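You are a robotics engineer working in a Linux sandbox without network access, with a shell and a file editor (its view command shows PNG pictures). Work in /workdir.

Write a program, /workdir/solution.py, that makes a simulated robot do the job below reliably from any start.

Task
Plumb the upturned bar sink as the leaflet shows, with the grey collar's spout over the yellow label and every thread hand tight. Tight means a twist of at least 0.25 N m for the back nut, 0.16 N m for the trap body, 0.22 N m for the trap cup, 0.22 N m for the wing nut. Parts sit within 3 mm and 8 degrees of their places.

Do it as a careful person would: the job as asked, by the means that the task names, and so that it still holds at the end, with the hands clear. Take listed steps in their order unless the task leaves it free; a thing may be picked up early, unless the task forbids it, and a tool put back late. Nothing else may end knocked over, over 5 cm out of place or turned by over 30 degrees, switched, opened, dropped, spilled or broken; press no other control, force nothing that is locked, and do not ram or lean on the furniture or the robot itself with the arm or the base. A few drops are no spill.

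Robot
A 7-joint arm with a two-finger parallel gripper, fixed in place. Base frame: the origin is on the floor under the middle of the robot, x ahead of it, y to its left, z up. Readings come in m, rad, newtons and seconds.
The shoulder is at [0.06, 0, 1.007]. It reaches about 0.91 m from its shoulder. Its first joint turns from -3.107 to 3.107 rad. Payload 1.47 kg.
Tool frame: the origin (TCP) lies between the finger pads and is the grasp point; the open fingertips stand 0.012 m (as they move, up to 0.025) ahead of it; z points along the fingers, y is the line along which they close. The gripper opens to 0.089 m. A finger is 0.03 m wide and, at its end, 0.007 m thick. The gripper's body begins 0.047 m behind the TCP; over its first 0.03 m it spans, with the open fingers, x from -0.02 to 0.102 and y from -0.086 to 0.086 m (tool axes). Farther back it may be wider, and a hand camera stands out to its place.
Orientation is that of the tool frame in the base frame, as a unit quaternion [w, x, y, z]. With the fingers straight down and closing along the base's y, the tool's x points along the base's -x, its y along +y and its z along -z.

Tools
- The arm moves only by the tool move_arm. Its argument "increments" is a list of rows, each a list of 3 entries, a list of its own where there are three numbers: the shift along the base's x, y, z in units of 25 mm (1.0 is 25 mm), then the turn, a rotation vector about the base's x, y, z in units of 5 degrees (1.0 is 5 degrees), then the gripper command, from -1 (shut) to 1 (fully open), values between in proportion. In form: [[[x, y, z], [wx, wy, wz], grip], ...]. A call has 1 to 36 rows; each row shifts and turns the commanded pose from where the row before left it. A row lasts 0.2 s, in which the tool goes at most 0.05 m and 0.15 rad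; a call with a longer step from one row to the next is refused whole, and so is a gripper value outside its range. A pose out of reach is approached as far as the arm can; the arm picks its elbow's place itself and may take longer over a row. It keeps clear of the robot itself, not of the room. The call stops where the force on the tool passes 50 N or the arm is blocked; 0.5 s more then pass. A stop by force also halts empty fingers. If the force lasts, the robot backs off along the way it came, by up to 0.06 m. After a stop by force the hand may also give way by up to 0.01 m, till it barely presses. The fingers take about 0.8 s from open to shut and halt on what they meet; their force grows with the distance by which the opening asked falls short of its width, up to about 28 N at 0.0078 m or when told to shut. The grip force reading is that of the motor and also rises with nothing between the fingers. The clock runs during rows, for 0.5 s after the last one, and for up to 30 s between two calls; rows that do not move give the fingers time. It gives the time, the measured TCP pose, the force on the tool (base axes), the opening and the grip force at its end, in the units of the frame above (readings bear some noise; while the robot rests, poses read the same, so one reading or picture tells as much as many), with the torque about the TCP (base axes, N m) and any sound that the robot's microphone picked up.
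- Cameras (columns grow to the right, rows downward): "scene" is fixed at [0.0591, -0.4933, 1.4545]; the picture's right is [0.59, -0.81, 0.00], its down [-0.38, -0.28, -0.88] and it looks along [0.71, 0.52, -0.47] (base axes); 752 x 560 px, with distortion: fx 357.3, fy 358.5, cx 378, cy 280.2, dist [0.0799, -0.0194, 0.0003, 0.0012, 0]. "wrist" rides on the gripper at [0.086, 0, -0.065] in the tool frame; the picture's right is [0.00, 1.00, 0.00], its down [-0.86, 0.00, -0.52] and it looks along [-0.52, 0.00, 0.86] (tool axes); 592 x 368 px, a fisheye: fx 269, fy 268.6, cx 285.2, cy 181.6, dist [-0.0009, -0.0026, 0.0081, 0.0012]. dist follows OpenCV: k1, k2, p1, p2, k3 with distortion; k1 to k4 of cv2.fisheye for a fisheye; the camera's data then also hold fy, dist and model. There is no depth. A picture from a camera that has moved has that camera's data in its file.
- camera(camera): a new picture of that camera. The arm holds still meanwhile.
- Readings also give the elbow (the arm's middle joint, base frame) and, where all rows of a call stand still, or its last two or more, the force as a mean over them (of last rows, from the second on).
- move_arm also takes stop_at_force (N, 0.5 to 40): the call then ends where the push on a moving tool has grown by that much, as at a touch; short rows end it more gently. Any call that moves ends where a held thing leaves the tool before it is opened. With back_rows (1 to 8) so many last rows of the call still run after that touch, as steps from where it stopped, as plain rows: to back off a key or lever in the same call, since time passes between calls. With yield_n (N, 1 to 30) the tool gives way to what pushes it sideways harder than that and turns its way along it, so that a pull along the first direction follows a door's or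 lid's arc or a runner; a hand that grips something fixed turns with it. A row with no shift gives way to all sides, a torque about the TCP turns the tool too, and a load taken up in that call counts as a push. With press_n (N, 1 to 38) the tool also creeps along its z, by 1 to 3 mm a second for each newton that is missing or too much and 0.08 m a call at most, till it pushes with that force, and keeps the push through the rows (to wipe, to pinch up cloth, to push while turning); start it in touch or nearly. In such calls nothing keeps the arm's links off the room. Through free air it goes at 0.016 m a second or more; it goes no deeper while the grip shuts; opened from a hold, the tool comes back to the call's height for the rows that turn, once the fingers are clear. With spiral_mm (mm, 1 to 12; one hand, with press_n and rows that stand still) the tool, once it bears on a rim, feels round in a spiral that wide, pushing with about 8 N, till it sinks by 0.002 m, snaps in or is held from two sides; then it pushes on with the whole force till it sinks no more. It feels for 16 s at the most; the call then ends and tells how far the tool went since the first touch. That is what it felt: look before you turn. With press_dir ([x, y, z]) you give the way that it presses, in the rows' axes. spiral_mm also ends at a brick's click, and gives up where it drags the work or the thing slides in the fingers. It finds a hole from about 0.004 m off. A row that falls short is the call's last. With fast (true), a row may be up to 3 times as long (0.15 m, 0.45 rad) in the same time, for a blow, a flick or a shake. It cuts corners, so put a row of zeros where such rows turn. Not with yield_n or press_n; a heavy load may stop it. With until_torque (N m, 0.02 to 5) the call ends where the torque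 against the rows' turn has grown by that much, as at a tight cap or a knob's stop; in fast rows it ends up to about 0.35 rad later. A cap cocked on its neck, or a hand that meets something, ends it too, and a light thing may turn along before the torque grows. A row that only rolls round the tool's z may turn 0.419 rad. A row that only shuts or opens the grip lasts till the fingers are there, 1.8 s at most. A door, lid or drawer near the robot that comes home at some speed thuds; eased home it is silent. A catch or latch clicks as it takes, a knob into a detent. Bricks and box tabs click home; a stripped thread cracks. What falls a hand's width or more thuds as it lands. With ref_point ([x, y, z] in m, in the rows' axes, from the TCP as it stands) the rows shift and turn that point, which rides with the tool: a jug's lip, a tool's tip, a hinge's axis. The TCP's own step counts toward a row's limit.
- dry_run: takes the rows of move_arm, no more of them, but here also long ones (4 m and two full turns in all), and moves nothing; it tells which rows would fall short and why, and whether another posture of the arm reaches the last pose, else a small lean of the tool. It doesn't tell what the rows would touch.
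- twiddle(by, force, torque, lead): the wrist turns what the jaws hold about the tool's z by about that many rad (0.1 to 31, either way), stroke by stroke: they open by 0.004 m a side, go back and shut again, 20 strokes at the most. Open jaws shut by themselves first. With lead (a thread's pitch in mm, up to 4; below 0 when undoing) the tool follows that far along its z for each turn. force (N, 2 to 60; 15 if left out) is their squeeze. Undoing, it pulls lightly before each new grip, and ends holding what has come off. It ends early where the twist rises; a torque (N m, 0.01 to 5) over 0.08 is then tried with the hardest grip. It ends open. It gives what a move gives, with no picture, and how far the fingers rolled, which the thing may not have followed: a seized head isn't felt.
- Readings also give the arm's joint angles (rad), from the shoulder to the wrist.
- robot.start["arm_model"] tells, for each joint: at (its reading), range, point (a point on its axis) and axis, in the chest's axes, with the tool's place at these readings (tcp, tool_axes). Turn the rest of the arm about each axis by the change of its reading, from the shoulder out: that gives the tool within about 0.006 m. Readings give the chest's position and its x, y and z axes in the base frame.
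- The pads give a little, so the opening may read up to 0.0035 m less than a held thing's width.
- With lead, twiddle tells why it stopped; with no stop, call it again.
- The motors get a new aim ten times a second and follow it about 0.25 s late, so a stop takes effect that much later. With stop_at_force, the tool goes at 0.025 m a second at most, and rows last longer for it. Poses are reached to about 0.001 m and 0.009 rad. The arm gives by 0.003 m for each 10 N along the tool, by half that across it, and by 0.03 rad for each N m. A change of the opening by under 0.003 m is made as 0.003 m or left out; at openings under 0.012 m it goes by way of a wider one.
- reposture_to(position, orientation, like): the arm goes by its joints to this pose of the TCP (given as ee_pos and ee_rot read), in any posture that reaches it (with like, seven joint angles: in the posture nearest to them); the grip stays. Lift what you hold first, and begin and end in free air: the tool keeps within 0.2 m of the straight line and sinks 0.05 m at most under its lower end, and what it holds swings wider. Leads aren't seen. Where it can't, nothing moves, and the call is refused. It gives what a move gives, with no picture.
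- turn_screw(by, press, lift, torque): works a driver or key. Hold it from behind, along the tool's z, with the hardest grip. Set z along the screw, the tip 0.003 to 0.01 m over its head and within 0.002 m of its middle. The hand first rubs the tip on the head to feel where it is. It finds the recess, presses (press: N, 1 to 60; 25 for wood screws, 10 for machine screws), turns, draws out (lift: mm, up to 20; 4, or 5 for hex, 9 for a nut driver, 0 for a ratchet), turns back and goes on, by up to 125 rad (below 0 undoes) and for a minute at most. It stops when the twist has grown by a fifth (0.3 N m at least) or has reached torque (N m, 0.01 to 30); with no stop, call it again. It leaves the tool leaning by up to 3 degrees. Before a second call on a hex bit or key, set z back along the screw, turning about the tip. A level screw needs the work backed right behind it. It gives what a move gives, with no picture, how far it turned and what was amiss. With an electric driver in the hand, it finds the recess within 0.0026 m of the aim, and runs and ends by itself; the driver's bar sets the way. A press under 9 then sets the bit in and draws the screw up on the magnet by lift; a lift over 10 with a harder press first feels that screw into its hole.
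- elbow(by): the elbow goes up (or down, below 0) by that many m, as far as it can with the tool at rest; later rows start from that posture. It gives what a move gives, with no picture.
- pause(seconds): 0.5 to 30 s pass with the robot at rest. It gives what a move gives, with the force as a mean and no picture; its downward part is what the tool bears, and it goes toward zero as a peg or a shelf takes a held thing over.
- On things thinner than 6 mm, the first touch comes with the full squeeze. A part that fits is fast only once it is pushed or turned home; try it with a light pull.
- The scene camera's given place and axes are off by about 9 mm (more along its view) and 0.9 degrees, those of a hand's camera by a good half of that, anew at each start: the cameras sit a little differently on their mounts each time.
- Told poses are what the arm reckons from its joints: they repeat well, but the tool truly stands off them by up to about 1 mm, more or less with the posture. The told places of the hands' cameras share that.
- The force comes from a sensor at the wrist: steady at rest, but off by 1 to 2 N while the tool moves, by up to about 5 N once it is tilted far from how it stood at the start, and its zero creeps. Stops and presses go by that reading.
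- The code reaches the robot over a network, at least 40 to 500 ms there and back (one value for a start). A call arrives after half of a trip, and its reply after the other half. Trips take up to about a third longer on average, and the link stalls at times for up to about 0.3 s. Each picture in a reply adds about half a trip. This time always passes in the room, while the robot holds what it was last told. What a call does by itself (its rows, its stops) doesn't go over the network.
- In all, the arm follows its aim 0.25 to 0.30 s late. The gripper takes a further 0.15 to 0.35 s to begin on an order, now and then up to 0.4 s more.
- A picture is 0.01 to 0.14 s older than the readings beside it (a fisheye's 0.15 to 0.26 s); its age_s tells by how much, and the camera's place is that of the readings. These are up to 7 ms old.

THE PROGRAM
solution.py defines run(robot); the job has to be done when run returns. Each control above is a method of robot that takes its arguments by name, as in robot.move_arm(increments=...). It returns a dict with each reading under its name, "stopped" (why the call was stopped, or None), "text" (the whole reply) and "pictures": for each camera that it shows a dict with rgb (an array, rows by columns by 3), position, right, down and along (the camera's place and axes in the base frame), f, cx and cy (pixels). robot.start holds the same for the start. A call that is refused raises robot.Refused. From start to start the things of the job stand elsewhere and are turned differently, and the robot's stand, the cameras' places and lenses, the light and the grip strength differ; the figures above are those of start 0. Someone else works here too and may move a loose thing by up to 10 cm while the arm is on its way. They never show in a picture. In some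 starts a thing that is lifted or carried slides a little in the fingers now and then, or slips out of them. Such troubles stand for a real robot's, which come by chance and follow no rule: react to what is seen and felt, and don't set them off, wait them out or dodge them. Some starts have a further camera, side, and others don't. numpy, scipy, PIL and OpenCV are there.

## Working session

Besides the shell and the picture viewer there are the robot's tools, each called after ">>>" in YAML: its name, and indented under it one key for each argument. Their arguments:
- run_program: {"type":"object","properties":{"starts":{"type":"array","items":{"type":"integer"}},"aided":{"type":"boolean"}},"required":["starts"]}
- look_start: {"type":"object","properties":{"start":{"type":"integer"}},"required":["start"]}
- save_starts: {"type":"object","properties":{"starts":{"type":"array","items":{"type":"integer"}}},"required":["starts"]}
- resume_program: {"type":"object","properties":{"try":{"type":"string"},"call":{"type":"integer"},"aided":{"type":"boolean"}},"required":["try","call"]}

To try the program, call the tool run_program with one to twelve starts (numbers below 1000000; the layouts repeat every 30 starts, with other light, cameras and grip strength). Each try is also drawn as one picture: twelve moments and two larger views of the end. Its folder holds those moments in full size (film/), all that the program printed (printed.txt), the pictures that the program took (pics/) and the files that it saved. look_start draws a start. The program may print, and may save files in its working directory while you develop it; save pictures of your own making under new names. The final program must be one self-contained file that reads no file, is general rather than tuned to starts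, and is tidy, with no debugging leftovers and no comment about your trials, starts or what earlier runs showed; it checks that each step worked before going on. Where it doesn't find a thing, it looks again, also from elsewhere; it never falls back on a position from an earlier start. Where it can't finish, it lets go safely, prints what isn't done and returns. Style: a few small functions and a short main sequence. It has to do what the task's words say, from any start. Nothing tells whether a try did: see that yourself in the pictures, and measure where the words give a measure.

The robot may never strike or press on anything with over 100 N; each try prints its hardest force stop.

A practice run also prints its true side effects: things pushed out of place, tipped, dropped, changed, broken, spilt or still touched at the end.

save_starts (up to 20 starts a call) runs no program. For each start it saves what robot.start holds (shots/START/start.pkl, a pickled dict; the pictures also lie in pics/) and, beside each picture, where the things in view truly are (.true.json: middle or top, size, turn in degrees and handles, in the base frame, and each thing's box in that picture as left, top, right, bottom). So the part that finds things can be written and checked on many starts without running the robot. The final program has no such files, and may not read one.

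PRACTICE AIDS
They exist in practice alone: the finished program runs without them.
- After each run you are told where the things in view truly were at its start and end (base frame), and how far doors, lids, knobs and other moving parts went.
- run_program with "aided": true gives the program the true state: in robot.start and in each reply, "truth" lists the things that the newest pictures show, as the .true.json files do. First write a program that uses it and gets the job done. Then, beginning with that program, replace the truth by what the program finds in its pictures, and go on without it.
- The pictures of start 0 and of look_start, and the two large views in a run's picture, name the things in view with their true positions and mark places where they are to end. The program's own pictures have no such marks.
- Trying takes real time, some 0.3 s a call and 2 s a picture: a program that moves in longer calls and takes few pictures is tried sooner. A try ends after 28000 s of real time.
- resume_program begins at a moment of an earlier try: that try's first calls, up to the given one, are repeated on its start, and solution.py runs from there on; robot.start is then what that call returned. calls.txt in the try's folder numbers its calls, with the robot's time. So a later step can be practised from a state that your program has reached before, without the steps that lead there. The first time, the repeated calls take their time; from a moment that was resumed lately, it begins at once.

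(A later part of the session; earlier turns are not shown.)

>>> run_program:
  starts: [316,317,319,320,321,322,323,324,325,326,327,328]
  aided: true

```text
start 316: the program ran to its end; ended at 1583 s after 795 calls; force stops 0; side effects: none; picture: runs/052_start316/film.png
truly, at the start (base frame, m): bar sink middle [0.492, 0.126, 0.818], turned -78.0 degrees; black gasket middle [0.498, 0.465, 0.758], turned -103.0 degrees; overflow collar middle [0.709, 0.185, 0.749], turned -65.0 degrees; black gasket middle [0.481, 0.391, 0.758], turned -103.0 degrees; dip tube middle [0.75, 0.078, 0.777], turned 85.0 degrees; red seal middle [0.572, 0.448, 0.758], turned -103.0 degrees; blue washer middle [0.555, 0.373, 0.758], turned -103.0 degrees; clamp disc middle [0.545, -0.182, 0.744], turned -126.0 degrees; back nut middle [0.728, 0.445, 0.746], turned -134.0 degrees; trap body middle [0.438, -0.261, 0.765], turned 166.0 degrees; trap cup middle [0.659, -0.209, 0.768], turned 89.0 degrees; wing nut middle [0.682, -0.031, 0.75], turned 129.0 degrees; seal rest middle [0.526, 0.419, 0.748], turned -103.0 degrees
truly, at the end (base frame, m): bar sink middle [0.491, 0.126, 0.818], turned -79.0 degrees; black gasket middle [0.484, 0.161, 0.842], turned 141.0 degrees; overflow collar middle [0.481, 0.174, 0.854], turned -80.0 degrees; black gasket middle [0.485, 0.161, 0.865], turned 141.0 degrees; red seal middle [0.485, 0.16, 0.942], turned 132.0 degrees; clamp disc middle [0.512, 0.019, 0.752], turned 176.0 degrees; back nut middle [0.484, 0.161, 0.874], turned 80.0 degrees; trap body middle [0.499, 0.165, 0.919], turned -74.0 degrees; trap cup middle [0.484, 0.161, 0.973], turned -109.0 degrees; wing nut middle [0.512, 0.018, 0.767],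 turned 117.0 degrees
trap cup: a move was stopped (the held thing left the tool; the commanded pose is now the measured one)
All parts are fitted.

start 317: the program ran to its end; ended at 2122 s after 967 calls; force stops 0; side effects: none; picture: runs/052_start317/film.png
truly, at the start (base frame, m): bar sink middle [0.52, 0.091, 0.818], turned -180.0 degrees; black gasket middle [0.338, 0.356, 0.758], turned -87.0 degrees; overflow collar middle [0.407, 0.509, 0.749], turned -159.0 degrees; black gasket middle [0.342, 0.28, 0.758], turned -87.0 degrees; dip tube middle [0.544, -0.208, 0.777], turned 106.0 degrees; red seal middle [0.414, 0.36, 0.758], turned -87.0 degrees; blue washer middle [0.418, 0.284, 0.758], turned -87.0 degrees; clamp disc middle [0.354, -0.148, 0.744], turned 142.0 degrees; back nut middle [0.618, 0.477, 0.746], turned -169.0 degrees; trap body middle [0.699, -0.186, 0.765], turned -106.0 degrees; trap cup middle [0.499, -0.1, 0.768], turned -21.0 degrees; wing nut middle [0.421, -0.149, 0.75], turned 157.0 degrees; seal rest middle [0.378, 0.32, 0.748], turned -87.0 degrees
truly, at the end (base frame, m): bar sink middle [0.52, 0.092, 0.818], turned -180.0 degrees; black gasket middle [0.555, 0.093, 0.842], turned 167.0 degrees; overflow collar middle [0.569, 0.092, 0.854], turned 180.0 degrees; black gasket middle [0.555, 0.092, 0.865], turned 103.0 degrees; dip tube middle [0.555, 0.091, 0.944], turned -159.0 degrees; red seal middle [0.554, 0.092, 0.942], turned -127.0 degrees; blue washer middle [0.409, 0.092, 0.746], turned -3.0 degrees; clamp disc middle [0.41, 0.092, 0.752], turned -14.0 degrees; back nut middle [0.555, 0.092, 0.874], turned 28.0 degrees; trap body middle [0.556, 0.076, 0.919], turned -176.0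 degrees; trap cup middle [0.555, 0.092, 0.973], turned -168.0 degrees; wing nut middle [0.41, 0.092, 0.767], turned -173.0 degrees; waste leaflet middle [0.858, 0.174, 0.873], turned -108.0 degrees
upper black gasket: it sits askew in the fingers
upper black gasket: it slipped out of the fingers
trap body: a move was stopped (the held thing left the tool; the commanded pose is now the measured one)
red seal: a move was stopped (the held thing left the tool; the commanded pose is now the measured one)
trap cup: the lift was stopped (stopped in row 6: the held thing left the tool; the commanded pose is now the measured one)
All parts are fitted.

start 319: the program ran to its end; ended at 1468 s after 871 calls; force stops 0; side effects: none; picture: runs/052_start319/film.png
truly, at the start (base frame, m): bar sink middle [0.556, 0.165, 0.818], turned 3.0 degrees; black gasket middle [0.543, 0.462, 0.758], turned -103.0 degrees; overflow collar middle [0.748, 0.383, 0.749], turned 107.0 degrees; black gasket middle [0.526, 0.388, 0.758], turned -103.0 degrees; dip tube middle [0.473, -0.053, 0.777], turned -123.0 degrees; red seal middle [0.617, 0.445, 0.758], turned -103.0 degrees; blue washer middle [0.6, 0.371, 0.758], turned -103.0 degrees; clamp disc middle [0.675, -0.066, 0.744], turned 127.0 degrees; back nut middle [0.553, 0.577, 0.746], turned -157.0 degrees; trap body middle [0.448, -0.159, 0.765], turned -151.0 degrees; trap cup middle [0.76, -0.086, 0.768], turned -109.0 degrees; wing nut middle [0.734, -0.208, 0.75], turned 2.0 degrees
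truly, at the end (base frame, m): bar sink middle [0.555, 0.164, 0.818], turned 3.0 degrees; black gasket middle [0.521, 0.162, 0.865], turned 141.0 degrees; overflow collar middle [0.506, 0.161, 0.854], turned 2.0 degrees; black gasket middle [0.521, 0.163, 0.842], turned 137.0 degrees; dip tube middle [0.52, 0.162, 0.944], turned -33.0 degrees; red seal middle [0.52, 0.163, 0.942], turned 137.0 degrees; clamp disc middle [0.665, 0.17, 0.752], turned 137.0 degrees; back nut middle [0.52, 0.162, 0.874], turned 41.0 degrees; trap body middle [0.518, 0.178, 0.919], turned 7.0 degrees; trap cup middle [0.52, 0.162, 0.973], turned 10.0 degrees; wing nut middle [0.665, 0.17, 0.767], turned 14.0 degrees
wing nut: the hand did not get through (stopped in row 1: the held thing left the tool; the commanded pose is now the measured one)
trap body: the fingers did not close on it
All parts are fitted.

start 320: the program ran to its end; ended at 1458 s after 759 calls; force stops 0; side effects: none; picture: runs/052_start320/film.png
truly, at the start (base frame, m): bar sink middle [0.511, 0.205, 0.818], turned -97.0 degrees; black gasket middle [0.464, 0.503, 0.758], turned -89.0 degrees; overflow collar middle [0.724, 0.416, 0.749], turned -27.0 degrees; black gasket middle [0.465, 0.427, 0.758], turned -89.0 degrees; dip tube middle [0.657, -0.031, 0.777], turned -168.0 degrees; red seal middle [0.54, 0.504, 0.758], turned -89.0 degrees; blue washer middle [0.541, 0.428, 0.758], turned -89.0 degrees; clamp disc middle [0.494, -0.187, 0.744], turned 118.0 degrees; back nut middle [0.639, 0.642, 0.746], turned 68.0 degrees; trap body middle [0.509, -0.04, 0.765], turned -11.0 degrees; trap cup middle [0.723, 0.174, 0.768], turned 79.0 degrees; wing nut middle [0.7, -0.088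, 0.75], turned 8.0 degrees; seal rest middle [0.502, 0.465, 0.748], turned -89.0 degrees
truly, at the end (base frame, m): bar sink middle [0.51, 0.205, 0.818], turned -97.0 degrees; black gasket middle [0.514, 0.24, 0.865], turned 145.0 degrees; overflow collar middle [0.516, 0.254, 0.854], turned -98.0 degrees; black gasket middle [0.515, 0.24, 0.842], turned 148.0 degrees; clamp disc middle [0.497, 0.096, 0.752], turned 44.0 degrees; back nut middle [0.514, 0.24, 0.874], turned -177.0 degrees; trap body middle [0.53, 0.239, 0.919], turned -92.0 degrees; trap cup middle [0.514, 0.24, 0.973], turned 180.0 degrees; wing nut middle [0.497, 0.095, 0.767], turned 107.0 degrees; seal rest middle [0.502, 0.465, 0.748], turned -89.0 degrees
All parts are fitted.

start 321: the program ran to its end; ended at 1434 s after 804 calls; force stops 0; side effects: none; picture: runs/052_start321/film.png
truly, at the start (base frame, m): bar sink middle [0.623, 0.105, 0.818], turned 6.0 degrees; black gasket middle [0.513, 0.384, 0.758], turned -93.0 degrees; overflow collar middle [0.723, 0.516, 0.749], turned 148.0 degrees; black gasket middle [0.509, 0.308, 0.758], turned -93.0 degrees; dip tube middle [0.841, -0.117, 0.777], turned -134.0 degrees; red seal middle [0.589, 0.38, 0.758], turned -93.0 degrees; blue washer middle [0.585, 0.304, 0.758], turned -93.0 degrees; clamp disc middle [0.49, -0.174, 0.744], turned 163.0 degrees; back nut middle [0.687, 0.385, 0.746], turned -69.0 degrees; trap body middle [0.594, -0.142, 0.765], turned -100.0 degrees; trap cup middle [0.627, -0.315, 0.768], turned 64.0 degrees; wing nut middle [0.686, -0.076, 0.75], turned 173.0 degrees
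truly, at the end (base frame, m): bar sink middle [0.623, 0.105, 0.818], turned 6.0 degrees; black gasket middle [0.589, 0.102, 0.842], turned 167.0 degrees; overflow collar middle [0.575, 0.098, 0.854], turned 17.0 degrees; black gasket middle [0.509, 0.308, 0.758], turned -93.0 degrees; dip tube middle [0.841, -0.117, 0.777], turned -134.0 degrees; red seal middle [0.589, 0.38, 0.758], turned -93.0 degrees; clamp disc middle [0.732, 0.117, 0.752], turned -159.0 degrees; back nut middle [0.687, 0.385, 0.746], turned -69.0 degrees; trap body middle [0.594, -0.142, 0.765], turned -100.0 degrees; trap cup middle [0.627, -0.315, 0.768], turned 64.0 degrees; wing nut middle [0.732, 0.117, 0.767], turned -153.0 degrees; seal rest middle [0.549, 0.344, 0.748], turned -93.0 degrees
clamp disc: the fingers met something on the way down
overflow collar: a pose is out of reach
overflow collar: a pose is out of reach
overflow collar: a pose is out of reach
overflow collar: a pose is out of reach
overflow collar: a pose is out of reach
overflow collar: a pose is out of reach
overflow collar: a pose is out of reach
overflow collar: a pose is out of reach
Not done: overflow collar, upper black gasket, back nut, trap body, red seal, dip tube, trap cup

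start 322: the program ran to its end; ended at 1565 s after 824 calls; force stops 1, the hardest at 134 N; side effects: none; picture: runs/052_start322/film.png
truly, at the start (base frame, m): bar sink middle [0.615, 0.149, 0.818], turned 166.0 degrees; black gasket middle [0.523, 0.425, 0.758], turned -52.0 degrees; overflow collar middle [0.738, 0.363, 0.749], turned 84.0 degrees; black gasket middle [0.57, 0.365, 0.758], turned -52.0 degrees; dip tube middle [0.505, -0.224, 0.777], turned -34.0 degrees; red seal middle [0.583, 0.471, 0.758], turned -52.0 degrees; blue washer middle [0.63, 0.411, 0.758], turned -52.0 degrees; clamp disc middle [0.691, -0.238, 0.744], turned 16.0 degrees; back nut middle [0.769, 0.479, 0.746], turned 179.0 degrees; trap body middle [0.665, -0.114, 0.765], turned -29.0 degrees; trap cup middle [0.513, -0.079, 0.768], turned 55.0 degrees; wing nut middle [0.555, -0.17, 0.75], turned 16.0 degrees
truly, at the end (base frame, m): bar sink middle [0.615, 0.149, 0.818], turned 165.0 degrees; black gasket middle [0.65, 0.14, 0.865], turned -153.0 degrees; overflow collar middle [0.663, 0.136, 0.854], turned 165.0 degrees; black gasket middle [0.649, 0.14, 0.842], turned -143.0 degrees; red seal middle [0.65, 0.14, 0.942], turned 166.0 degrees; clamp disc middle [0.509, 0.177, 0.752], turned -157.0 degrees; back nut middle [0.649, 0.14, 0.874], turned 24.0 degrees; trap body middle [0.646, 0.124, 0.919], turned 170.0 degrees; trap cup middle [0.649, 0.14, 0.973], turned 99.0 degrees; wing nut middle [0.509, 0.177, 0.767], turned -20.0 degrees
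All parts are fitted.

start 323: the program ran to its end; ended at 1964 s after 1139 calls; force stops 0; side effects: none; picture: runs/052_start323/film.png
truly, at the start (base frame, m): bar sink middle [0.516, 0.094, 0.818], turned -91.0 degrees; black gasket middle [0.436, 0.383, 0.758], turned -93.0 degrees; overflow collar middle [0.726, 0.197, 0.749], turned 95.0 degrees; black gasket middle [0.432, 0.307, 0.758], turned -93.0 degrees; dip tube middle [0.641, -0.275, 0.777], turned -109.0 degrees; red seal middle [0.512, 0.379, 0.758], turned -93.0 degrees; blue washer middle [0.508, 0.303, 0.758], turned -93.0 degrees; clamp disc middle [0.551, -0.306, 0.744], turned 62.0 degrees; back nut middle [0.609, 0.366, 0.746], turned 122.0 degrees; trap body middle [0.671, -0.127, 0.765], turned 157.0 degrees; trap cup middle [0.433, -0.17, 0.768], turned 82.0 degrees; wing nut middle [0.518, -0.164, 0.75], turned -79.0 degrees; seal rest middle [0.472, 0.343, 0.748], turned -93.0 degrees
truly, at the end (base frame, m): bar sink middle [0.516, 0.095, 0.818], turned -92.0 degrees; black gasket middle [0.517, 0.129, 0.865], turned 131.0 degrees; overflow collar middle [0.518, 0.143, 0.854], turned -92.0 degrees; black gasket middle [0.517, 0.131, 0.842], turned 168.0 degrees; dip tube middle [0.517, 0.13, 0.944], turned 55.0 degrees; red seal middle [0.518, 0.13, 0.942], turned 113.0 degrees; clamp disc middle [0.512, -0.015, 0.752], turned 1.0 degrees; back nut middle [0.517, 0.13, 0.874], turned 22.0 degrees; trap body middle [0.533, 0.132, 0.919], turned -83.0 degrees; trap cup middle [0.517, 0.13, 0.973], turned 177.0 degrees; wing nut middle [0.512, -0.015, 0.767], turned 110.0 degrees; seal rest middle [0.472, 0.343, 0.748], turned -93.0 degrees
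upper black gasket: it does not go over its post
trap body: a move was stopped (the held thing left the tool; the commanded pose is now the measured one)
red seal: a move was stopped (the held thing left the tool; the commanded pose is now the measured one)
red seal: it sits askew in the fingers
red seal: it slipped out of the fingers
red seal: a move was stopped (the held thing left the tool; the commanded pose is now the measured one)
red seal: the lift was stopped (stopped in row 6: the held thing left the tool; the commanded pose is now the measured one)
red seal: the hand did not get through (stopped in row 2: the held thing left the tool; the commanded pose is now the measured one)
dip tube: a move was stopped (the held thing left the tool; the commanded pose is now the measured one)
All parts are fitted.

start 324: the program ran to its end; ended at 1729 s after 871 calls; force stops 0; side effects: none; picture: runs/052_start324/film.png
truly, at the start (base frame, m): bar sink middle [0.495, 0.125, 0.818], turned -90.0 degrees; black gasket middle [0.395, 0.429, 0.758], turned -92.0 degrees; overflow collar middle [0.725, 0.239, 0.749], turned 69.0 degrees; black gasket middle [0.392, 0.353, 0.758], turned -92.0 degrees; dip tube middle [0.689, -0.157, 0.777], turned 7.0 degrees; red seal middle [0.471, 0.426, 0.758], turned -92.0 degrees; blue washer middle [0.468, 0.35, 0.758], turned -92.0 degrees; clamp disc middle [0.69, 0.077, 0.744], turned -68.0 degrees; back nut middle [0.745, 0.43, 0.746], turned 62.0 degrees; trap body middle [0.597, -0.083, 0.765], turned 178.0 degrees; trap cup middle [0.577, -0.23, 0.768], turned -125.0 degrees; wing nut middle [0.677, 0.004, 0.75], turned -83.0 degrees; seal rest middle [0.432, 0.389, 0.748], turned -92.0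 degrees
truly, at the end (base frame, m): bar sink middle [0.495, 0.124, 0.818], turned -90.0 degrees; black gasket middle [0.495, 0.16, 0.865], turned 135.0 degrees; overflow collar middle [0.494, 0.172, 0.854], turned -90.0 degrees; black gasket middle [0.495, 0.158, 0.842], turned 175.0 degrees; red seal middle [0.496, 0.159, 0.942], turned 147.0 degrees; clamp disc middle [0.494, 0.014, 0.752], turned -165.0 degrees; back nut middle [0.495, 0.159, 0.874], turned -84.0 degrees; trap body middle [0.51, 0.16, 0.919], turned -86.0 degrees; trap cup middle [0.495, 0.159, 0.973], turned -24.0 degrees; wing nut middle [0.494, 0.014, 0.767], turned 113.0 degrees; seal rest middle [0.432, 0.389, 0.748], turned -92.0 degrees
red seal: a move was stopped (the held thing left the tool; the commanded pose is now the measured one)
red seal: the fingers met something on the way down
red seal: the fingers met something on the way down
All parts are fitted.

start 325: the program ran to its end; ended at 1559 s after 860 calls; force stops 0; side effects: none; picture: runs/052_start325/film.png
truly, at the start (base frame, m): bar sink middle [0.577, 0.195, 0.818], turned -90.0 degrees; black gasket middle [0.519, 0.479, 0.758], turned -70.0 degrees; overflow collar middle [0.775, 0.223, 0.749], turned 85.0 degrees; black gasket middle [0.544, 0.408, 0.758], turned -70.0 degrees; dip tube middle [0.75, 0.092, 0.777], turned 147.0 degrees; red seal middle [0.59, 0.505, 0.758], turned -70.0 degrees; blue washer middle [0.616, 0.434, 0.758], turned -70.0 degrees; clamp disc middle [0.525, -0.127, 0.744], turned -19.0 degrees; back nut middle [0.754, 0.366, 0.746], turned -127.0 degrees; trap body middle [0.715, -0.087, 0.765], turned 81.0 degrees; trap cup middle [0.5, -0.007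, 0.768], turned 94.0 degrees; wing nut middle [0.588, -0.037, 0.75], turned 134.0 degrees; seal rest middle [0.567, 0.457, 0.748], turned -70.0 degrees
truly, at the end (base frame, m): bar sink middle [0.576, 0.195, 0.818], turned -90.0 degrees; black gasket middle [0.577, 0.23, 0.865], turned 161.0 degrees; overflow collar middle [0.576, 0.244, 0.854], turned -91.0 degrees; black gasket middle [0.576, 0.23, 0.842], turned 175.0 degrees; dip tube middle [0.576, 0.23, 0.944], turned -100.0 degrees; red seal middle [0.575, 0.23, 0.942], turned -142.0 degrees; blue washer middle [0.576, 0.085, 0.746], turned 93.0 degrees; clamp disc middle [0.576, 0.086, 0.752], turned -104.0 degrees; back nut middle [0.576, 0.23, 0.874], turned -135.0 degrees; trap body middle [0.592, 0.231, 0.919], turned -87.0 degrees; trap cup middle [0.576, 0.23, 0.973], turned 143.0 degrees; wing nut middle [0.576, 0.085, 0.767], turned -87.0 degrees; seal rest middle [0.568, 0.457, 0.748], turned -70.0 degrees
wing nut: the fingers did not close on it
trap body: a move was stopped (the held thing left the tool; the commanded pose is now the measured one)
All parts are fitted.

start 326: the program ran to its end; ended at 1712 s after 841 calls; force stops 0; side effects: none; picture: runs/052_start326/film.png
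truly, at the start (base frame, m): bar sink middle [0.451, 0.3, 0.818], turned -86.0 degrees; black gasket middle [0.379, 0.628, 0.758], turned -99.0 degrees; overflow collar middle [0.594, 0.598, 0.749], turned -1.0 degrees; black gasket middle [0.366, 0.553, 0.758], turned -99.0 degrees; dip tube middle [0.662, 0.235, 0.777], turned 93.0 degrees; red seal middle [0.454, 0.616, 0.758], turned -99.0 degrees; blue washer middle [0.441, 0.541, 0.758], turned -99.0 degrees; clamp disc middle [0.433, 0.057, 0.744], turned 101.0 degrees; back nut middle [0.698, 0.489, 0.746], turned -91.0 degrees; trap body middle [0.551, 0.046, 0.765], turned -42.0 degrees; trap cup middle [0.525, -0.087, 0.768], turned 41.0 degrees; wing nut middle [0.352, 0.053, 0.75], turned 107.0 degrees
truly, at the end (base frame, m): bar sink middle [0.45, 0.302, 0.818], turned -87.0 degrees; black gasket middle [0.449, 0.337, 0.865], turned 161.0 degrees; overflow collar middle [0.447, 0.35, 0.854], turned -87.0 degrees; black gasket middle [0.449, 0.337, 0.842], turned 161.0 degrees; dip tube middle [0.448, 0.336, 0.944], turned -151.0 degrees; red seal middle [0.447, 0.337, 0.942], turned -172.0 degrees; clamp disc middle [0.456, 0.191, 0.752], turned 8.0 degrees; back nut middle [0.448, 0.336, 0.874], turned 101.0 degrees; trap body middle [0.464, 0.339, 0.919], turned -81.0 degrees; trap cup middle [0.448, 0.336, 0.973], turned 149.0 degrees; wing nut middle [0.456, 0.192, 0.767], turned -72.0 degrees
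clamp disc: the lift was stopped (stopped in row 4: the held thing left the tool; the commanded pose is now the measured one)
All parts are fitted.

start 327: the program ran to its end; ended at 1494 s after 834 calls; force stops 0; side effects: none; picture: runs/052_start327/film.png
truly, at the start (base frame, m): bar sink middle [0.537, 0.201, 0.818], turned -90.0 degrees; black gasket middle [0.488, 0.48, 0.758], turned -90.0 degrees; overflow collar middle [0.799, 0.404, 0.749], turned 12.0 degrees; black gasket middle [0.488, 0.404, 0.758], turned -90.0 degrees; dip tube middle [0.387, 0.011, 0.777], turned -35.0 degrees; red seal middle [0.564, 0.48, 0.758], turned -90.0 degrees; blue washer middle [0.564, 0.404, 0.758], turned -90.0 degrees; clamp disc middle [0.52, -0.063, 0.744], turned 81.0 degrees; back nut middle [0.684, 0.537, 0.746], turned 180.0 degrees; trap body middle [0.646, -0.075, 0.765], turned 109.0 degrees; trap cup middle [0.434, -0.087, 0.768], turned -31.0 degrees; wing nut middle [0.672, 0.014, 0.75], turned 80.0 degrees
truly, at the end (base frame, m): bar sink middle [0.539, 0.203, 0.818], turned -92.0 degrees; black gasket middle [0.541, 0.237, 0.865], turned 148.0 degrees; overflow collar middle [0.541, 0.251, 0.854], turned -95.0 degrees; black gasket middle [0.541, 0.238, 0.842], turned 138.0 degrees; red seal middle [0.541, 0.238, 0.942], turned 141.0 degrees; clamp disc middle [0.534, 0.093, 0.752], turned 19.0 degrees; back nut middle [0.54, 0.238, 0.874], turned 11.0 degrees; trap body middle [0.556, 0.238, 0.919], turned -88.0 degrees; trap cup middle [0.54, 0.238, 0.973], turned 32.0 degrees; wing nut middle [0.535, 0.093, 0.767], turned 112.0 degrees; seal rest middle [0.526, 0.442, 0.748], turned -90.0 degrees; waste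 leaflet middle [0.852, 0.124, 0.873], turned -82.0 degrees
wing nut: the fingers do not go astride its wings
All parts are fitted.

start 328: the program ran to its end; ended at 1408 s after 840 calls; force stops 0; side effects: none; picture: runs/052_start328/film.png
truly, at the start (base frame, m): bar sink middle [0.587, 0.123, 0.818], turned -91.0 degrees; black gasket middle [0.531, 0.493, 0.758], turned -107.0 degrees; overflow collar middle [0.781, 0.04, 0.749], turned -112.0 degrees; black gasket middle [0.509, 0.42, 0.758], turned -107.0 degrees; dip tube middle [0.41, 0.033, 0.777], turned 149.0 degrees; red seal middle [0.603, 0.471, 0.758], turned -107.0 degrees; blue washer middle [0.581, 0.399, 0.758], turned -107.0 degrees; clamp disc middle [0.618, -0.22, 0.744], turned 143.0 degrees; back nut middle [0.798, 0.266, 0.746], turned 141.0 degrees; trap body middle [0.465, -0.166, 0.765], turned 119.0 degrees; trap cup middle [0.772, -0.074, 0.768], turned 47.0 degrees; wing nut middle [0.488, -0.065, 0.75], turned 2.0 degrees; seal rest middle [0.556, 0.446, 0.748], turned -107.0 degrees
truly, at the end (base frame, m): bar sink middle [0.585, 0.123, 0.818], turned -91.0 degrees; black gasket middle [0.587, 0.159, 0.842], turned 135.0 degrees; overflow collar middle [0.587, 0.172, 0.854], turned -91.0 degrees; black gasket middle [0.586, 0.158, 0.865], turned 137.0 degrees; dip tube middle [0.586, 0.158, 0.944], turned -174.0 degrees; red seal middle [0.585, 0.159, 0.942], turned 144.0 degrees; blue washer middle [0.583, 0.013, 0.746], turned 87.0 degrees; clamp disc middle [0.583, 0.013, 0.752], turned 74.0 degrees; back nut middle [0.586, 0.158, 0.874], turned -140.0 degrees; trap body middle [0.602, 0.159, 0.919], turned -87.0 degrees; trap cup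 middle [0.586, 0.158, 0.973], turned 100.0 degrees; wing nut middle [0.582, 0.013, 0.767], turned -64.0 degrees
back nut: the fingers met something on the way down
All parts are fitted.
```

```bash
cd /workdir; grep -n "STOP" runs/052_start322/log.txt | grep -v "changed by as much\|torque" | cut -c1-330; n=$(grep -n "STOP" runs/052_start322/log.txt | grep -v "changed by as much\|torque" | head -1 | cut -d: -f1); sed -n "$((n-14)),$((n+6))p" runs/052_start322/log.txt | cut -c1-330
```

```text
291:234 446.3 tighten>stroke>roll mov [0.5091, 0.178, 0.8015] y-2.97 t0 j2.78 F[0.2, 3.5, 2.8] T0.01 o0.0027 g1.3 STOP stopped in row 5: the force on the tool passed its limit at 134 N (the readings are from after the stop); the  stops so far: 1, the hardest at 134 N
308:249 470.6 tighten>roll mov [0.508, 0.1752, 0.796] y-0.45 t0 j0.55 F[-0.7, 0.8, -0.1] T-0.01 o0.0133 g0.0 STOP stopped in row 1: the held thing left the tool; the commanded pose is now the measured one stops so far: 1, the hardest at 134 N
874:718 1367.5 lower mov press_n spiral_mm [0.6491, 0.1401, 0.9866] y1.44 t0 j-1.19 F[-1.3, -0.7, 0.8] T-0.01 o0.0316 g27.2 STOP stopped in row 3: it sank and bears again, or is held from two sides; the commanded pose is now the measured o the tool went since the first touch: [-0.0002, 0.0001, -0.0491] stops so far: 1, the harde
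## stroke wing nut turned=28.56 twist=0.04
222 420.9 tighten>fork_again mov [0.508, 0.1767, 0.8119] y-3.03 t0 j2.89 F[-0.4, 0.5, -0.3] T0.01 o0.0129 g0.0 
223 421.9 tighten>fork_again mov [0.5082, 0.1748, 0.8095] y-3.02 t0 j2.87 F[-0.7, 0.7, -0.4] T0.01 o0.0129 g0.0 
224 424.6 tighten>fork_again>roll mov [0.5085, 0.1753, 0.809] y0.41 t0 j-0.21 F[-0.6, 0.4, -0.1] T0.0 o0.0129 g0.0 
225 426.1 tighten>fork_again mov [0.5085, 0.1753, 0.8099] y0.41 t0 j-0.21 F[-0.6, 0.7, 0.2] T0.0 o0.0129 g0.1 
226 427.9 tighten>fork_again>feel mov [0.5084, 0.174, 0.7966] y0.41 t0 j-0.24 F[-0.3, 0.6, -0.2] T0.0 o0.0129 g0.0 
227 431.7 tighten>stroke>roll mov [0.5085, 0.1754, 0.7972] y-2.73 t0 j2.59 F[-2.1, 1.4, 0.3] T0.03 o0.0133 g0.2 
228 433.5 tighten>stroke>roll mov [0.5081, 0.1753, 0.7969] y-3.05 t0 j2.87 F[-0.4, 1.8, -0.4] T0.02 o0.0133 g0.8 
## stroke wing nut turned=31.37 twist=0.02
229 434.6 tighten>fork_again mov [0.5079, 0.1747, 0.8096] y-3.05 t0 j2.88 F[-0.6, 0.4, -0.3] T0.01 o0.0129 g0.0 
230 437.2 tighten>fork_again>roll mov [0.508, 0.1752, 0.8099] y0.40 t0 j-0.21 F[-0.5, 0.7, 0.1] T0.0 o0.0129 g0.0 
231 438.7 tighten>fork_again mov [0.5081, 0.1749, 0.8101] y0.39 t0 j-0.20 F[-0.4, 0.5, 0.0] T0.0 o0.0129 g0.0 
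232 440.5 tighten>fork_again>feel mov [0.5083, 0.1747, 0.7969] y0.39 t0 j-0.22 F[-0.3, 0.7, -0.2] T0.0 o0.0129 g0.2 
233 443.9 tighten>stroke>roll mov [0.5079, 0.1751, 0.7971] y-2.73 t0 j2.57 F[-3.0, 1.3, -0.4] T0.05 o0.0133 g0.8 
234 446.3 tighten>stroke>roll mov [0.5091, 0.178, 0.8015] y-2.97 t0 j2.78 F[0.2, 3.5, 2.8] T0.01 o0.0027 g1.3 STOP stopped in row 5: the force on the tool passed its limit at 134 N (the readings are from after the stop); the  stops so far: 1, the hardest at 134 N
235 447.7 tighten>stroke>roll mov [0.5086, 0.1759, 0.8019] y-3.00 t0 j2.81 F[-0.8, 0.0, 2.7] T0.02 o0.0133 g0.1  stops so far: 1, the hardest at 134 N
236 449.1 tighten>stroke>roll mov [0.5086, 0.1756, 0.8019] y-3.03 t0 j2.84 F[-0.8, 0.1, 2.8] T0.01 o0.0133 g0.0  stops so far: 1, the hardest at 134 N
237 450.6 tighten>stroke>roll mov [0.5087, 0.1759, 0.8018] y-3.05 t0 j2.86 F[-0.5, 1.1, 2.5] T0.0 o0.0133 g0.1  stops so far: 1, the hardest at 134 N
## stroke wing nut turned=34.16 twist=0.0
238 451.6 tighten>fork_again mov [0.5079, 0.1757, 0.8078] y-3.05 t0 j2.87 F[-0.4, 0.8, -0.4] T0.0 o0.0133 g0.0  stops so far: 1, the hardest at 134 N
239 452.6 tighten>fork_again mov [0.5091, 0.1776, 0.809] y-3.06 t0 j2.88 F[-0.4, 0.6, -0.2] T0.0 o0.0133 g0.1  stops so far: 1, the hardest at 134 N
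```

```bash
cd /workdir; n=$(grep -n "out of reach" runs/052_start321/log.txt | head -1 | cut -d: -f1); sed -n "$((n-45)),$((n+1))p" runs/052_start321/log.txt | cut -c1-230
```

```text
360 619.0 set_aside>travel mov [0.4631, 0.465, 0.9807] y-0.19 t44 j1.74 F[0.9, 0.6, 1.4] T-0.09 o0.0716 g0.0 
361 620.8 set_aside>travel rep [0.431, 0.4202, 0.9801] y-0.20 t0 j1.05 F[0.3, 0.4, -0.1] T-0.01 o0.0716 g0.1 
362 621.7 set_aside>travel mov [0.4311, 0.4203, 0.98] y-0.20 t0 j1.05 F[0.4, 0.2, -0.2] T-0.01 o0.0716 g0.2 
363 626.3 pick_up>pick_up>hover>travel rep [0.4315, 0.4198, 0.976] y2.25 t0 j-1.39 F[0.5, 0.4, -0.6] T-0.01 o0.0716 g0.0 
364 631.8 pick_up>pick_up>hover>travel mov [0.5105, 0.5101, 0.9773] y2.25 t0 j-1.38 F[0.2, 0.2, -0.3] T-0.01 o0.0716 g0.1 
365 632.9 pick_up>pick_up>hover>travel mov [0.5109, 0.5097, 0.9653] y2.25 t0 j-1.38 F[0.0, -0.1, -0.1] T0.0 o0.0716 g0.1 
366 636.3 pick_up>pick_up>hover>travel mov [0.5112, 0.5095, 0.895] y2.25 t0 j-1.38 F[-0.1, 0.1, 0.1] T-0.01 o0.0716 g0.1 
367 639.8 pick_up>pick_up>hover>travel mov [0.5107, 0.5098, 0.8249] y2.25 t0 j-1.39 F[0.1, -0.1, -0.1] T-0.01 o0.0716 g0.1 
368 pick_up>pick_up>hover camera
## locate overflow collar score=0.49 share=0.68 slant=0.0 form=0 all=[[0.49, 0.68]] at [0.5109 0.5097 0.74  ] yaw -49.4 ERR [-0.1 -1.   0. ] 0.6 tilt 0
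369 642.2 pick_up>pick_up mov [0.511, 0.5097, 0.7921] y2.25 t0 j-1.39 F[0.5, -0.2, -0.3] T-0.01 o0.0716 g0.0 
370 644.9 pick_up>pick_up>feel mov [0.5111, 0.5096, 0.7634] y2.25 t0 j-1.38 F[-0.1, 0.4, -0.1] T-0.01 o0.0716 g0.0 
371 645.8 pick_up>pick_up mov [0.5114, 0.5099, 0.7665] y2.25 t0 j-1.38 F[-0.3, 0.3, -0.3] T-0.01 o0.0716 g0.1 
372 647.4 pick_up>pick_up>grip mov [0.5114, 0.5099, 0.7665] y2.25 t0 j-1.38 F[-0.1, 0.2, 0.1] T-0.01 o0.0559 g26.1 
373 pick_up camera
## took overflow collar  at [0.5113 0.51   0.74  ] yaw -49.4 ERR [ 0.3 -0.7 -0. ] 0.6 tilt 0
## way sink low=[0.79, 0.81, 0.81, 0.85, 0.89, 0.94, 0.97] j=[0.82, 0.98, 0.04, 1.14, -0.04, 1.02, -1.38] at [0.5374 0.0972 0.9674] yaw 4.5 ERR [-50.8  -4.1 227.4] -1.5 tilt 0
374 648.7 line_up>sight_post>bring mov [0.5107, 0.5093, 0.7896] y2.25 t0 j-1.38 F[0.1, 0.4, -0.3] T-0.01 o0.0559 g26.5 
375 650.0 line_up>sight_post>bring rep [0.5158, 0.4409, 0.809] y1.89 t0 j-1.09 F[0.4, 0.5, -0.4] T-0.01 o0.0559 g25.9 
376 651.1 line_up>sight_post>bring rep [0.5204, 0.3718, 0.81] y1.53 t1 j-0.85 F[0.1, 0.3, -0.6] T-0.01 o0.0559 g26.0 
377 653.1 line_up>sight_post>bring rep [0.5245, 0.3033, 0.8538] y1.16 t0 j-0.57 F[-0.2, 0.4, -0.3] T-0.01 o0.0559 g26.5 
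378 654.2 line_up>sight_post>bring rep [0.5286, 0.2354, 0.8886] y0.80 t0 j-0.33 F[0.1, 0.3, -0.4] T-0.01 o0.0559 g27.5 
379 655.3 line_up>sight_post>bring rep [0.5331, 0.1673, 0.945] y0.44 t0 j-0.10 F[0.3, 0.2, 0.1] T-0.01 o0.0559 g26.2 
380 656.4 line_up>sight_post>bring rep [0.5373, 0.0979, 0.9675] y0.08 t0 j0.11 F[0.0, 0.3, -0.4] T-0.02 o0.0559 g26.8 
## way sink j=[0.13, 0.01, -0.13, -0.01, 0.01, 0.01, -0.01] at [0.5374 0.0972 0.9674] yaw 4.5 ERR [-50.8  -4.1 227.4] -1.5 tilt 0
381 657.3 line_up>sight_post>bring mov [0.5371, 0.098, 0.9673] y0.08 t0 j0.12 F[-0.1, 0.4, -0.4] T-0.01 o0.0559 g26.1 
382 line_up>sight_post camera
## track sink share=1.0 at [0.5877 0.1011 0.74  ] yaw 6.5 ERR [-0.5 -0.3  0. ] 0.5 tilt 0
## hold overflow collar  at [0.5373 0.098  0.9408] yaw -173.4 ERR [-0.6 -0.5 -0.2] 0.6 tilt 0
## plan overflow collar share=0.64 shift=[-0.02, 0.19, -0.0] at [0.5373 0.0978 0.9408] yaw -173.4 ERR [-0.7 -0.7 -0.2] 0.6 tilt 0
383 660.5 line_up mov [0.5879, 0.1023, 0.9473] y0.08 t0 j0.09 F[0.0, 0.1, 0.0] T-0.01 o0.0559 g26.5 
384 661.9 line_up mov [0.5873, 0.1018, 0.9294] y0.08 t0 j0.08 F[-0.2, 0.2, -0.3] T-0.01 o0.0559 g26.6 
385 662.9 line_up>settle mov [0.5874, 0.1018, 0.9297] y0.08 t0 j0.08 F[-0.5, 0.2, -0.3] T-0.01 o0.0559 g26.8 
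386 664.0 line_up>settle mov [0.5873, 0.1018, 0.9296] y0.08 t0 j0.08 F[-0.4, 0.2, 0.0] T-0.01 o0.0559 g26.5 
387 665.1 line_up>settle mov [0.5881, 0.1013, 0.9297] y0.08 t0 j0.08 F[0.0, 0.0, -0.3] T-0.01 o0.0559 g26.7 
388 666.1 line_up>settle mov [0.588, 0.1014, 0.9297] y0.08 t0 j0.08 F[-0.1, 0.1, -0.3] T-0.01 o0.0559 g26.3 
389 672.8 lower>feel mov [0.5871, 0.1011, 0.8722] y0.08 t0 j0.07 F[-0.1, 0.2, 0.2] T-0.01 o0.0559 g26.5 
390 674.7 let_go>grip mov [0.5871, 0.1011, 0.8723] y0.08 t0 j0.07 F[0.1, 0.2, 0.4] T-0.01 o0.0707 g0.1 
## way sink low=[] j=[0.3, 0.32, -0.12, 1.91, 0.05, 0.91, 0.08] at [0.5382 0.0915 0.966 ] yaw 10.8 ERR [-50.   -9.9 226. ] 4.8 tilt 0
391 676.1 look_again>sight_post>bring>travel mov [0.5874, 0.1014, 0.9764] y0.08 t0 j0.09 F[0.0, 0.4, -0.4] T-0.01 o0.0707 g0.1 
392 677.2 look_again>sight_post>bring>travel rep [0.538, 0.0918, 0.976] y0.19 t0 j-0.01 F[0.3, 0.1, -0.1] T-0.01 o0.0707 g0.1 
393 678.3 look_again>sight_post>bring>travel mov [0.5383, 0.0919, 0.966] y0.19 t0 j-0.01 F[0.4, 0.5, 0.0] T-0.01 o0.0707 g0.1 
394 look_again>sight_post camera
## track sink share=1.0 at [0.5876 0.101  0.74  ] yaw 6.4 ERR [-0.6 -0.3  0. ] 0.4 tilt 0
395 679.5 aim_spout>travel mov [0.5386, 0.0915, 0.976] y0.19 t0 j-0.00 F[0.2, 0.5, 0.1] T-0.01 o0.0707 g0.1 
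@@ overflow collar: a pose is out of reach
396 681.5 survey>travel mov [0.5376, 0.091, 1.0391] y0.19 t0 j0.00 F[0.1, 0.3, -0.1] T-0.01 o0.0707 g0.1 
```

```bash
cd /workdir; n=$(grep -n "took wing" runs/052_start322/log.txt | head -1 | cut -d: -f1); sed -n "$((n+8)),312p" runs/052_start322/log.txt | grep -v "fork_again mov\|fork_again>roll" | cut -c1-150; grep -n "^ *23[0-9]\b" runs/052_start322/calls.txt | cut -c1-300; ls runs/052_start322
```

```text
## way sink j=[-0.05, -0.07, 0.05, -0.05, -0.01, 0.12, 0.01] at [0.5081 0.1757 0.8481] yaw 20.3 ERR [-140.9   35.2  108.1] -145.7 tilt 0
152 278.7 line_up>sight_post>bring mov [0.5082, 0.1757, 0.8481] y0.35 t0 j0.03 F[-0.2, 0.5, -0.5] T0.0 o0.0179 g26.7 
153 line_up>sight_post camera
## track sink share=0.34 at [0.6488 0.141  0.74  ] yaw 166.3 ERR [-0.2  0.4  0. ] 0.3 tilt 0
## hold wing nut  at [0.5078 0.1756 0.819 ] yaw 20.2 ERR [0.8 0.6 0. ] -1.8 tilt 0
## plan wing nut share=0.57 shift=[-0.05, -0.03, 0.0] at [0.5077 0.1757 0.819 ] yaw 20.2 ERR [0.7 0.7 0. ] -1.8 tilt 0
154 281.1 line_up mov [0.5086, 0.1757, 0.8281] y0.35 t0 j0.03 F[-0.2, 0.4, -0.3] T-0.01 o0.0179 g26.5 
155 282.6 line_up mov [0.5084, 0.1752, 0.8101] y0.35 t0 j0.01 F[-0.4, 0.6, -0.2] T0.0 o0.0179 g26.5 
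156 285.7 lower>feel mov [0.5083, 0.1753, 0.7936] y0.35 t0 j0.01 F[0.2, 0.6, -1.9] T0.0 o0.0179 g26.8 STOP stopped in row 9: the force on the tool cha
157 288.5 roll mov press_n [0.5081, 0.1746, 0.7931] y-0.85 t0 j1.15 F[-3.4, -0.6, 3.8] T0.03 o0.0179 g26.8 
158 291.0 let_go>grip mov [0.5081, 0.1745, 0.7931] y-0.85 t0 j1.15 F[-0.5, 0.5, 0.0] T-0.01 o0.03 g0.0 
## way sink low=[] j=[0.55, 0.31, -0.18, 2.2, 0.1, 0.63, 1.15] at [0.5078 0.1753 0.946 ] yaw 20.6 ERR [-141.1   34.7  206. ] -145.4 tilt 0
159 292.9 look_again>sight_post>bring>travel mov [0.507, 0.1746, 0.969] y-0.85 t0 j1.22 F[-0.3, 0.5, -0.5] T-0.01 o0.03 g0.0 
160 293.9 look_again>sight_post>bring>travel mov [0.509, 0.1752, 0.9712] y-0.85 t0 j1.21 F[-0.3, 0.4, -0.3] T-0.01 o0.03 g0.1 
161 296.3 look_again>sight_post>bring>travel rep [0.5078, 0.1753, 0.9712] y0.36 t0 j0.01 F[-0.1, 0.6, -0.7] T-0.01 o0.03 g0.0 
162 298.1 look_again>sight_post>bring>travel mov [0.5081, 0.1752, 0.9459] y0.36 t0 j0.01 F[0.3, 0.2, -0.4] T0.0 o0.03 g0.0 
163 look_again>sight_post camera
## track sink share=0.43 at [0.649  0.1413 0.74  ] yaw 166.3 ERR [1.1 0.7 0. ] 0.3 tilt 0
164 303.3 look_again>sight_post mov [0.5078, 0.1752, 0.8495] y0.36 t0 j-0.01 F[-0.4, 0.6, 0.0] T0.0 o0.03 g0.0 
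165 look_again>sight_post camera
## track sink share=0.35 at [0.6488 0.1412 0.74  ] yaw 166.3 ERR [0.9 0.6 0. ] 0.3 tilt 0
## wings wing nut share=0.52 brass=0.94 at [0.5082 0.1755 0.7643] yaw 132.5 ERR [0.2 0.5 0.3] 178.5 tilt 0
169 311.4 tighten>fork_again>feel mov [0.5085, 0.1753, 0.802] y2.32 t0 j-1.92 F[0.0, 0.3, -0.1] T0.0 o0.0129 g0.1 
170 316.6 tighten>stroke>roll mov [0.5083, 0.1753, 0.8022] y-2.50 t0 j2.60 F[-0.3, 0.2, -0.6] T0.03 o0.0137 g1.5 
171 318.4 tighten>stroke>roll mov [0.5084, 0.1751, 0.8021] y-2.80 t0 j2.88 F[-0.7, 0.3, -0.3] T0.03 o0.0137 g1.1 
## stroke wing nut turned=5.7 twist=0.03
175 325.3 tighten>fork_again>feel mov [0.5082, 0.1754, 0.8026] y0.64 t0 j-0.34 F[0.0, 0.6, 0.4] T0.0 o0.0129 g0.0 
176 328.7 tighten>stroke>roll mov [0.5077, 0.1752, 0.8022] y-2.60 t0 j2.66 F[-0.6, 0.3, 0.2] T0.03 o0.0137 g0.7 
177 330.4 tighten>stroke>roll mov [0.5078, 0.1752, 0.8022] y-2.83 t0 j2.87 F[-0.4, 0.3, -0.2] T0.03 o0.0137 g1.0 
## stroke wing nut turned=8.6 twist=0.03
182 338.8 tighten>fork_again>feel mov [0.5079, 0.1757, 0.7999] y0.61 t0 j-0.33 F[-0.2, 0.6, -0.1] T0.0 o0.0129 g0.1 
183 342.2 tighten>stroke>roll mov [0.508, 0.1757, 0.8002] y-2.63 t0 j2.66 F[-0.4, 0.0, -0.7] T0.04 o0.0137 g1.1 
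184 343.8 tighten>stroke>roll mov [0.5081, 0.1756, 0.8002] y-2.87 t0 j2.87 F[-0.2, 0.2, -0.6] T0.03 o0.0137 g1.4 
## stroke wing nut turned=11.5 twist=0.03
188 350.7 tighten>fork_again>feel mov [0.5079, 0.1755, 0.7999] y0.57 t0 j-0.30 F[-0.6, 0.6, 0.4] T0.01 o0.0129 g0.0 
189 354.1 tighten>stroke>roll mov [0.5081, 0.1756, 0.8007] y-2.64 t0 j2.64 F[-0.4, -0.4, 0.4] T0.03 o0.0137 g1.2 
190 355.8 tighten>stroke>roll mov [0.5082, 0.1755, 0.8007] y-2.89 t0 j2.85 F[-0.2, 0.5, -0.1] T0.04 o0.0137 g1.3 
## stroke wing nut turned=14.36 twist=0.03
194 362.8 tighten>fork_again>feel mov [0.5078, 0.1756, 0.7998] y0.55 t0 j-0.31 F[-0.4, 0.5, -0.2] T0.0 o0.0129 g0.0 
195 366.6 tighten>stroke>roll mov [0.5078, 0.1752, 0.8002] y-2.66 t0 j2.63 F[-0.6, 0.4, -0.4] T0.03 o0.0137 g1.2 
196 368.4 tighten>stroke>roll mov [0.5078, 0.1752, 0.8002] y-2.93 t0 j2.86 F[-0.7, 0.3, 0.1] T0.04 o0.0137 g0.7 
## stroke wing nut turned=17.23 twist=0.04
200 375.4 tighten>fork_again>feel mov [0.5078, 0.1758, 0.8002] y0.51 t0 j-0.28 F[-0.2, 0.2, -0.1] T0.0 o0.0129 g0.1 
201 379.2 tighten>stroke>roll mov [0.5078, 0.1751, 0.8008] y-2.67 t0 j2.61 F[-0.5, 0.0, -0.4] T0.04 o0.0137 g0.9 
202 381.0 tighten>stroke>roll mov [0.5078, 0.1751, 0.8008] y-2.96 t0 j2.87 F[-0.5, 0.5, -0.3] T0.03 o0.0137 g0.3 
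## stroke wing nut turned=20.08 twist=0.03
207 389.1 tighten>fork_again>feel mov [0.5086, 0.1759, 0.798] y0.48 t0 j-0.27 F[-0.3, 0.8, -0.1] T0.0 o0.0129 g0.1 
208 392.6 tighten>stroke>roll mov [0.5085, 0.1758, 0.7983] y-2.70 t0 j2.61 F[-0.1, -0.3, -0.8] T0.03 o0.0137 g1.2 
209 394.4 tighten>stroke>roll mov [0.5087, 0.1756, 0.7982] y-2.98 t0 j2.86 F[-0.7, 0.2, -0.1] T0.04 o0.0137 g1.1 
## stroke wing nut turned=22.91 twist=0.04
213 401.3 tighten>fork_again>feel mov [0.508, 0.1758, 0.7983] y0.45 t0 j-0.26 F[-0.4, 0.6, -0.1] T0.0 o0.0129 g0.0 
214 405.5 tighten>stroke>roll mov [0.5083, 0.1758, 0.7985] y-2.70 t0 j2.59 F[-0.8, 0.2, -0.4] T0.04 o0.0137 g0.9 
215 407.4 tighten>stroke>roll mov [0.5085, 0.1756, 0.7984] y-3.00 t0 j2.86 F[-0.6, -0.1, -0.1] T0.03 o0.0137 g1.0 
## stroke wing nut turned=25.73 twist=0.03
219 414.2 tighten>fork_again>feel mov [0.5085, 0.1761, 0.7983] y0.44 t0 j-0.26 F[-0.3, 1.0, 0.0] T0.0 o0.0129 g0.0 
220 418.1 tighten>stroke>roll mov [0.5085, 0.1758, 0.7988] y-2.72 t0 j2.59 F[-0.5, -0.2, -0.1] T0.03 o0.0137 g0.6 
221 419.9 tighten>stroke>roll mov [0.5084, 0.1755, 0.7989] y-3.03 t0 j2.87 F[1.4, -1.1, -0.3] T0.04 o0.0133 g0.7 
## stroke wing nut turned=28.56 twist=0.04
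226 427.9 tighten>fork_again>feel mov [0.5084, 0.174, 0.7966] y0.41 t0 j-0.24 F[-0.3, 0.6, -0.2] T0.0 o0.0129 g0.0 
227 431.7 tighten>stroke>roll mov [0.5085, 0.1754, 0.7972] y-2.73 t0 j2.59 F[-2.1, 1.4, 0.3] T0.03 o0.0133 g0.2 
228 433.5 tighten>stroke>roll mov [0.5081, 0.1753, 0.7969] y-3.05 t0 j2.87 F[-0.4, 1.8, -0.4] T0.02 o0.0133 g0.8 
## stroke wing nut turned=31.37 twist=0.02
232 440.5 tighten>fork_again>feel mov [0.5083, 0.1747, 0.7969] y0.39 t0 j-0.22 F[-0.3, 0.7, -0.2] T0.0 o0.0129 g0.2 
233 443.9 tighten>stroke>roll mov [0.5079, 0.1751, 0.7971] y-2.73 t0 j2.57 F[-3.0, 1.3, -0.4] T0.05 o0.0133 g0.8 
234 446.3 tighten>stroke>roll mov [0.5091, 0.178, 0.8015] y-2.97 t0 j2.78 F[0.2, 3.5, 2.8] T0.01 o0.0027 g1.3 STOP stopped in row 5: the force on the 
235 447.7 tighten>stroke>roll mov [0.5086, 0.1759, 0.8019] y-3.00 t0 j2.81 F[-0.8, 0.0, 2.7] T0.02 o0.0133 g0.1  stops so far: 1, the hardest at 134 N
236 449.1 tighten>stroke>roll mov [0.5086, 0.1756, 0.8019] y-3.03 t0 j2.84 F[-0.8, 0.1, 2.8] T0.01 o0.0133 g0.0  stops so far: 1, the hardest at 134 N
237 450.6 tighten>stroke>roll mov [0.5087, 0.1759, 0.8018] y-3.05 t0 j2.86 F[-0.5, 1.1, 2.5] T0.0 o0.0133 g0.1  stops so far: 1, the hardest at 134 N
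## stroke wing nut turned=34.16 twist=0.0
242 458.5 tighten>fork_again>feel mov [0.5086, 0.1753, 0.8023] y0.39 t0 j-0.21 F[-0.9, -0.1, 0.7] T0.01 o0.0133 g0.0 STOP stopped in row 5: the force 
244 462.1 tighten>fork_again>feel mov [0.5079, 0.1757, 0.8022] y0.09 t0 j0.06 F[-0.8, 0.5, 0.5] T0.0 o0.0133 g0.1 STOP stopped in row 4: the force on 
246 466.0 tighten>fork_again>feel mov [0.5078, 0.1758, 0.7957] y-0.21 t0 j0.32 F[-0.5, 0.4, 0.0] T0.01 o0.0133 g0.0  stops so far: 1, the hardest at 1
247 467.6 tighten>stroke>roll mov [0.5077, 0.1765, 0.796] y-0.70 t1 j0.78 F[-0.1, 2.7, -0.2] T0.3 o0.0152 g7.2 STOP stopped in row 4: the torque grew 
248 469.0 tighten>stroke>roll mov [0.5076, 0.1765, 0.796] y-0.72 t1 j0.80 F[-0.9, 2.6, 0.8] T0.63 o0.0156 g17.2  stops so far: 1, the hardest at 134 N
## stroke wing nut turned=34.33 twist=0.63
249 470.6 tighten>roll mov [0.508, 0.1752, 0.796] y-0.45 t0 j0.55 F[-0.7, 0.8, -0.1] T-0.01 o0.0133 g0.0 STOP stopped in row 1: the held thing left th
250 note camera
## fitted wing nut  bar sink [0.614, 0.148, 0.818] 165.0 0 | wing nut [0.508, 0.176, 0.767] -20.0 0 t=470.6 n=250
251 473.4 pick_up>pick_up>hover>travel mov [0.5072, 0.1754, 0.9713] y-0.45 t0 j0.79 F[-0.7, 1.0, 0.0] T0.0 o0.0133 g0.1  stops so far: 1, the hardest 
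252 475.4 pick_up>pick_up>hover>travel rep [0.5266, 0.3105, 0.9705] y0.62 t0 j-0.03 F[-0.6, 0.7, -0.3] T0.01 o0.0133 g0.1  stops so far: 1, the hardes
230:230 437.2 s move_arm
231:231 438.7 s move_arm
232:232 440.5 s move_arm
233:233 443.9 s move_arm
234:234 446.3 s move_arm
235:235 447.7 s move_arm
236:236 449.1 s move_arm
237:237 450.6 s move_arm
238:238 451.6 s move_arm
239:239 452.6 s move_arm
calls.txt
film
film.png
log.txt
meta.pkl
pics
printed.txt
solution.py
```

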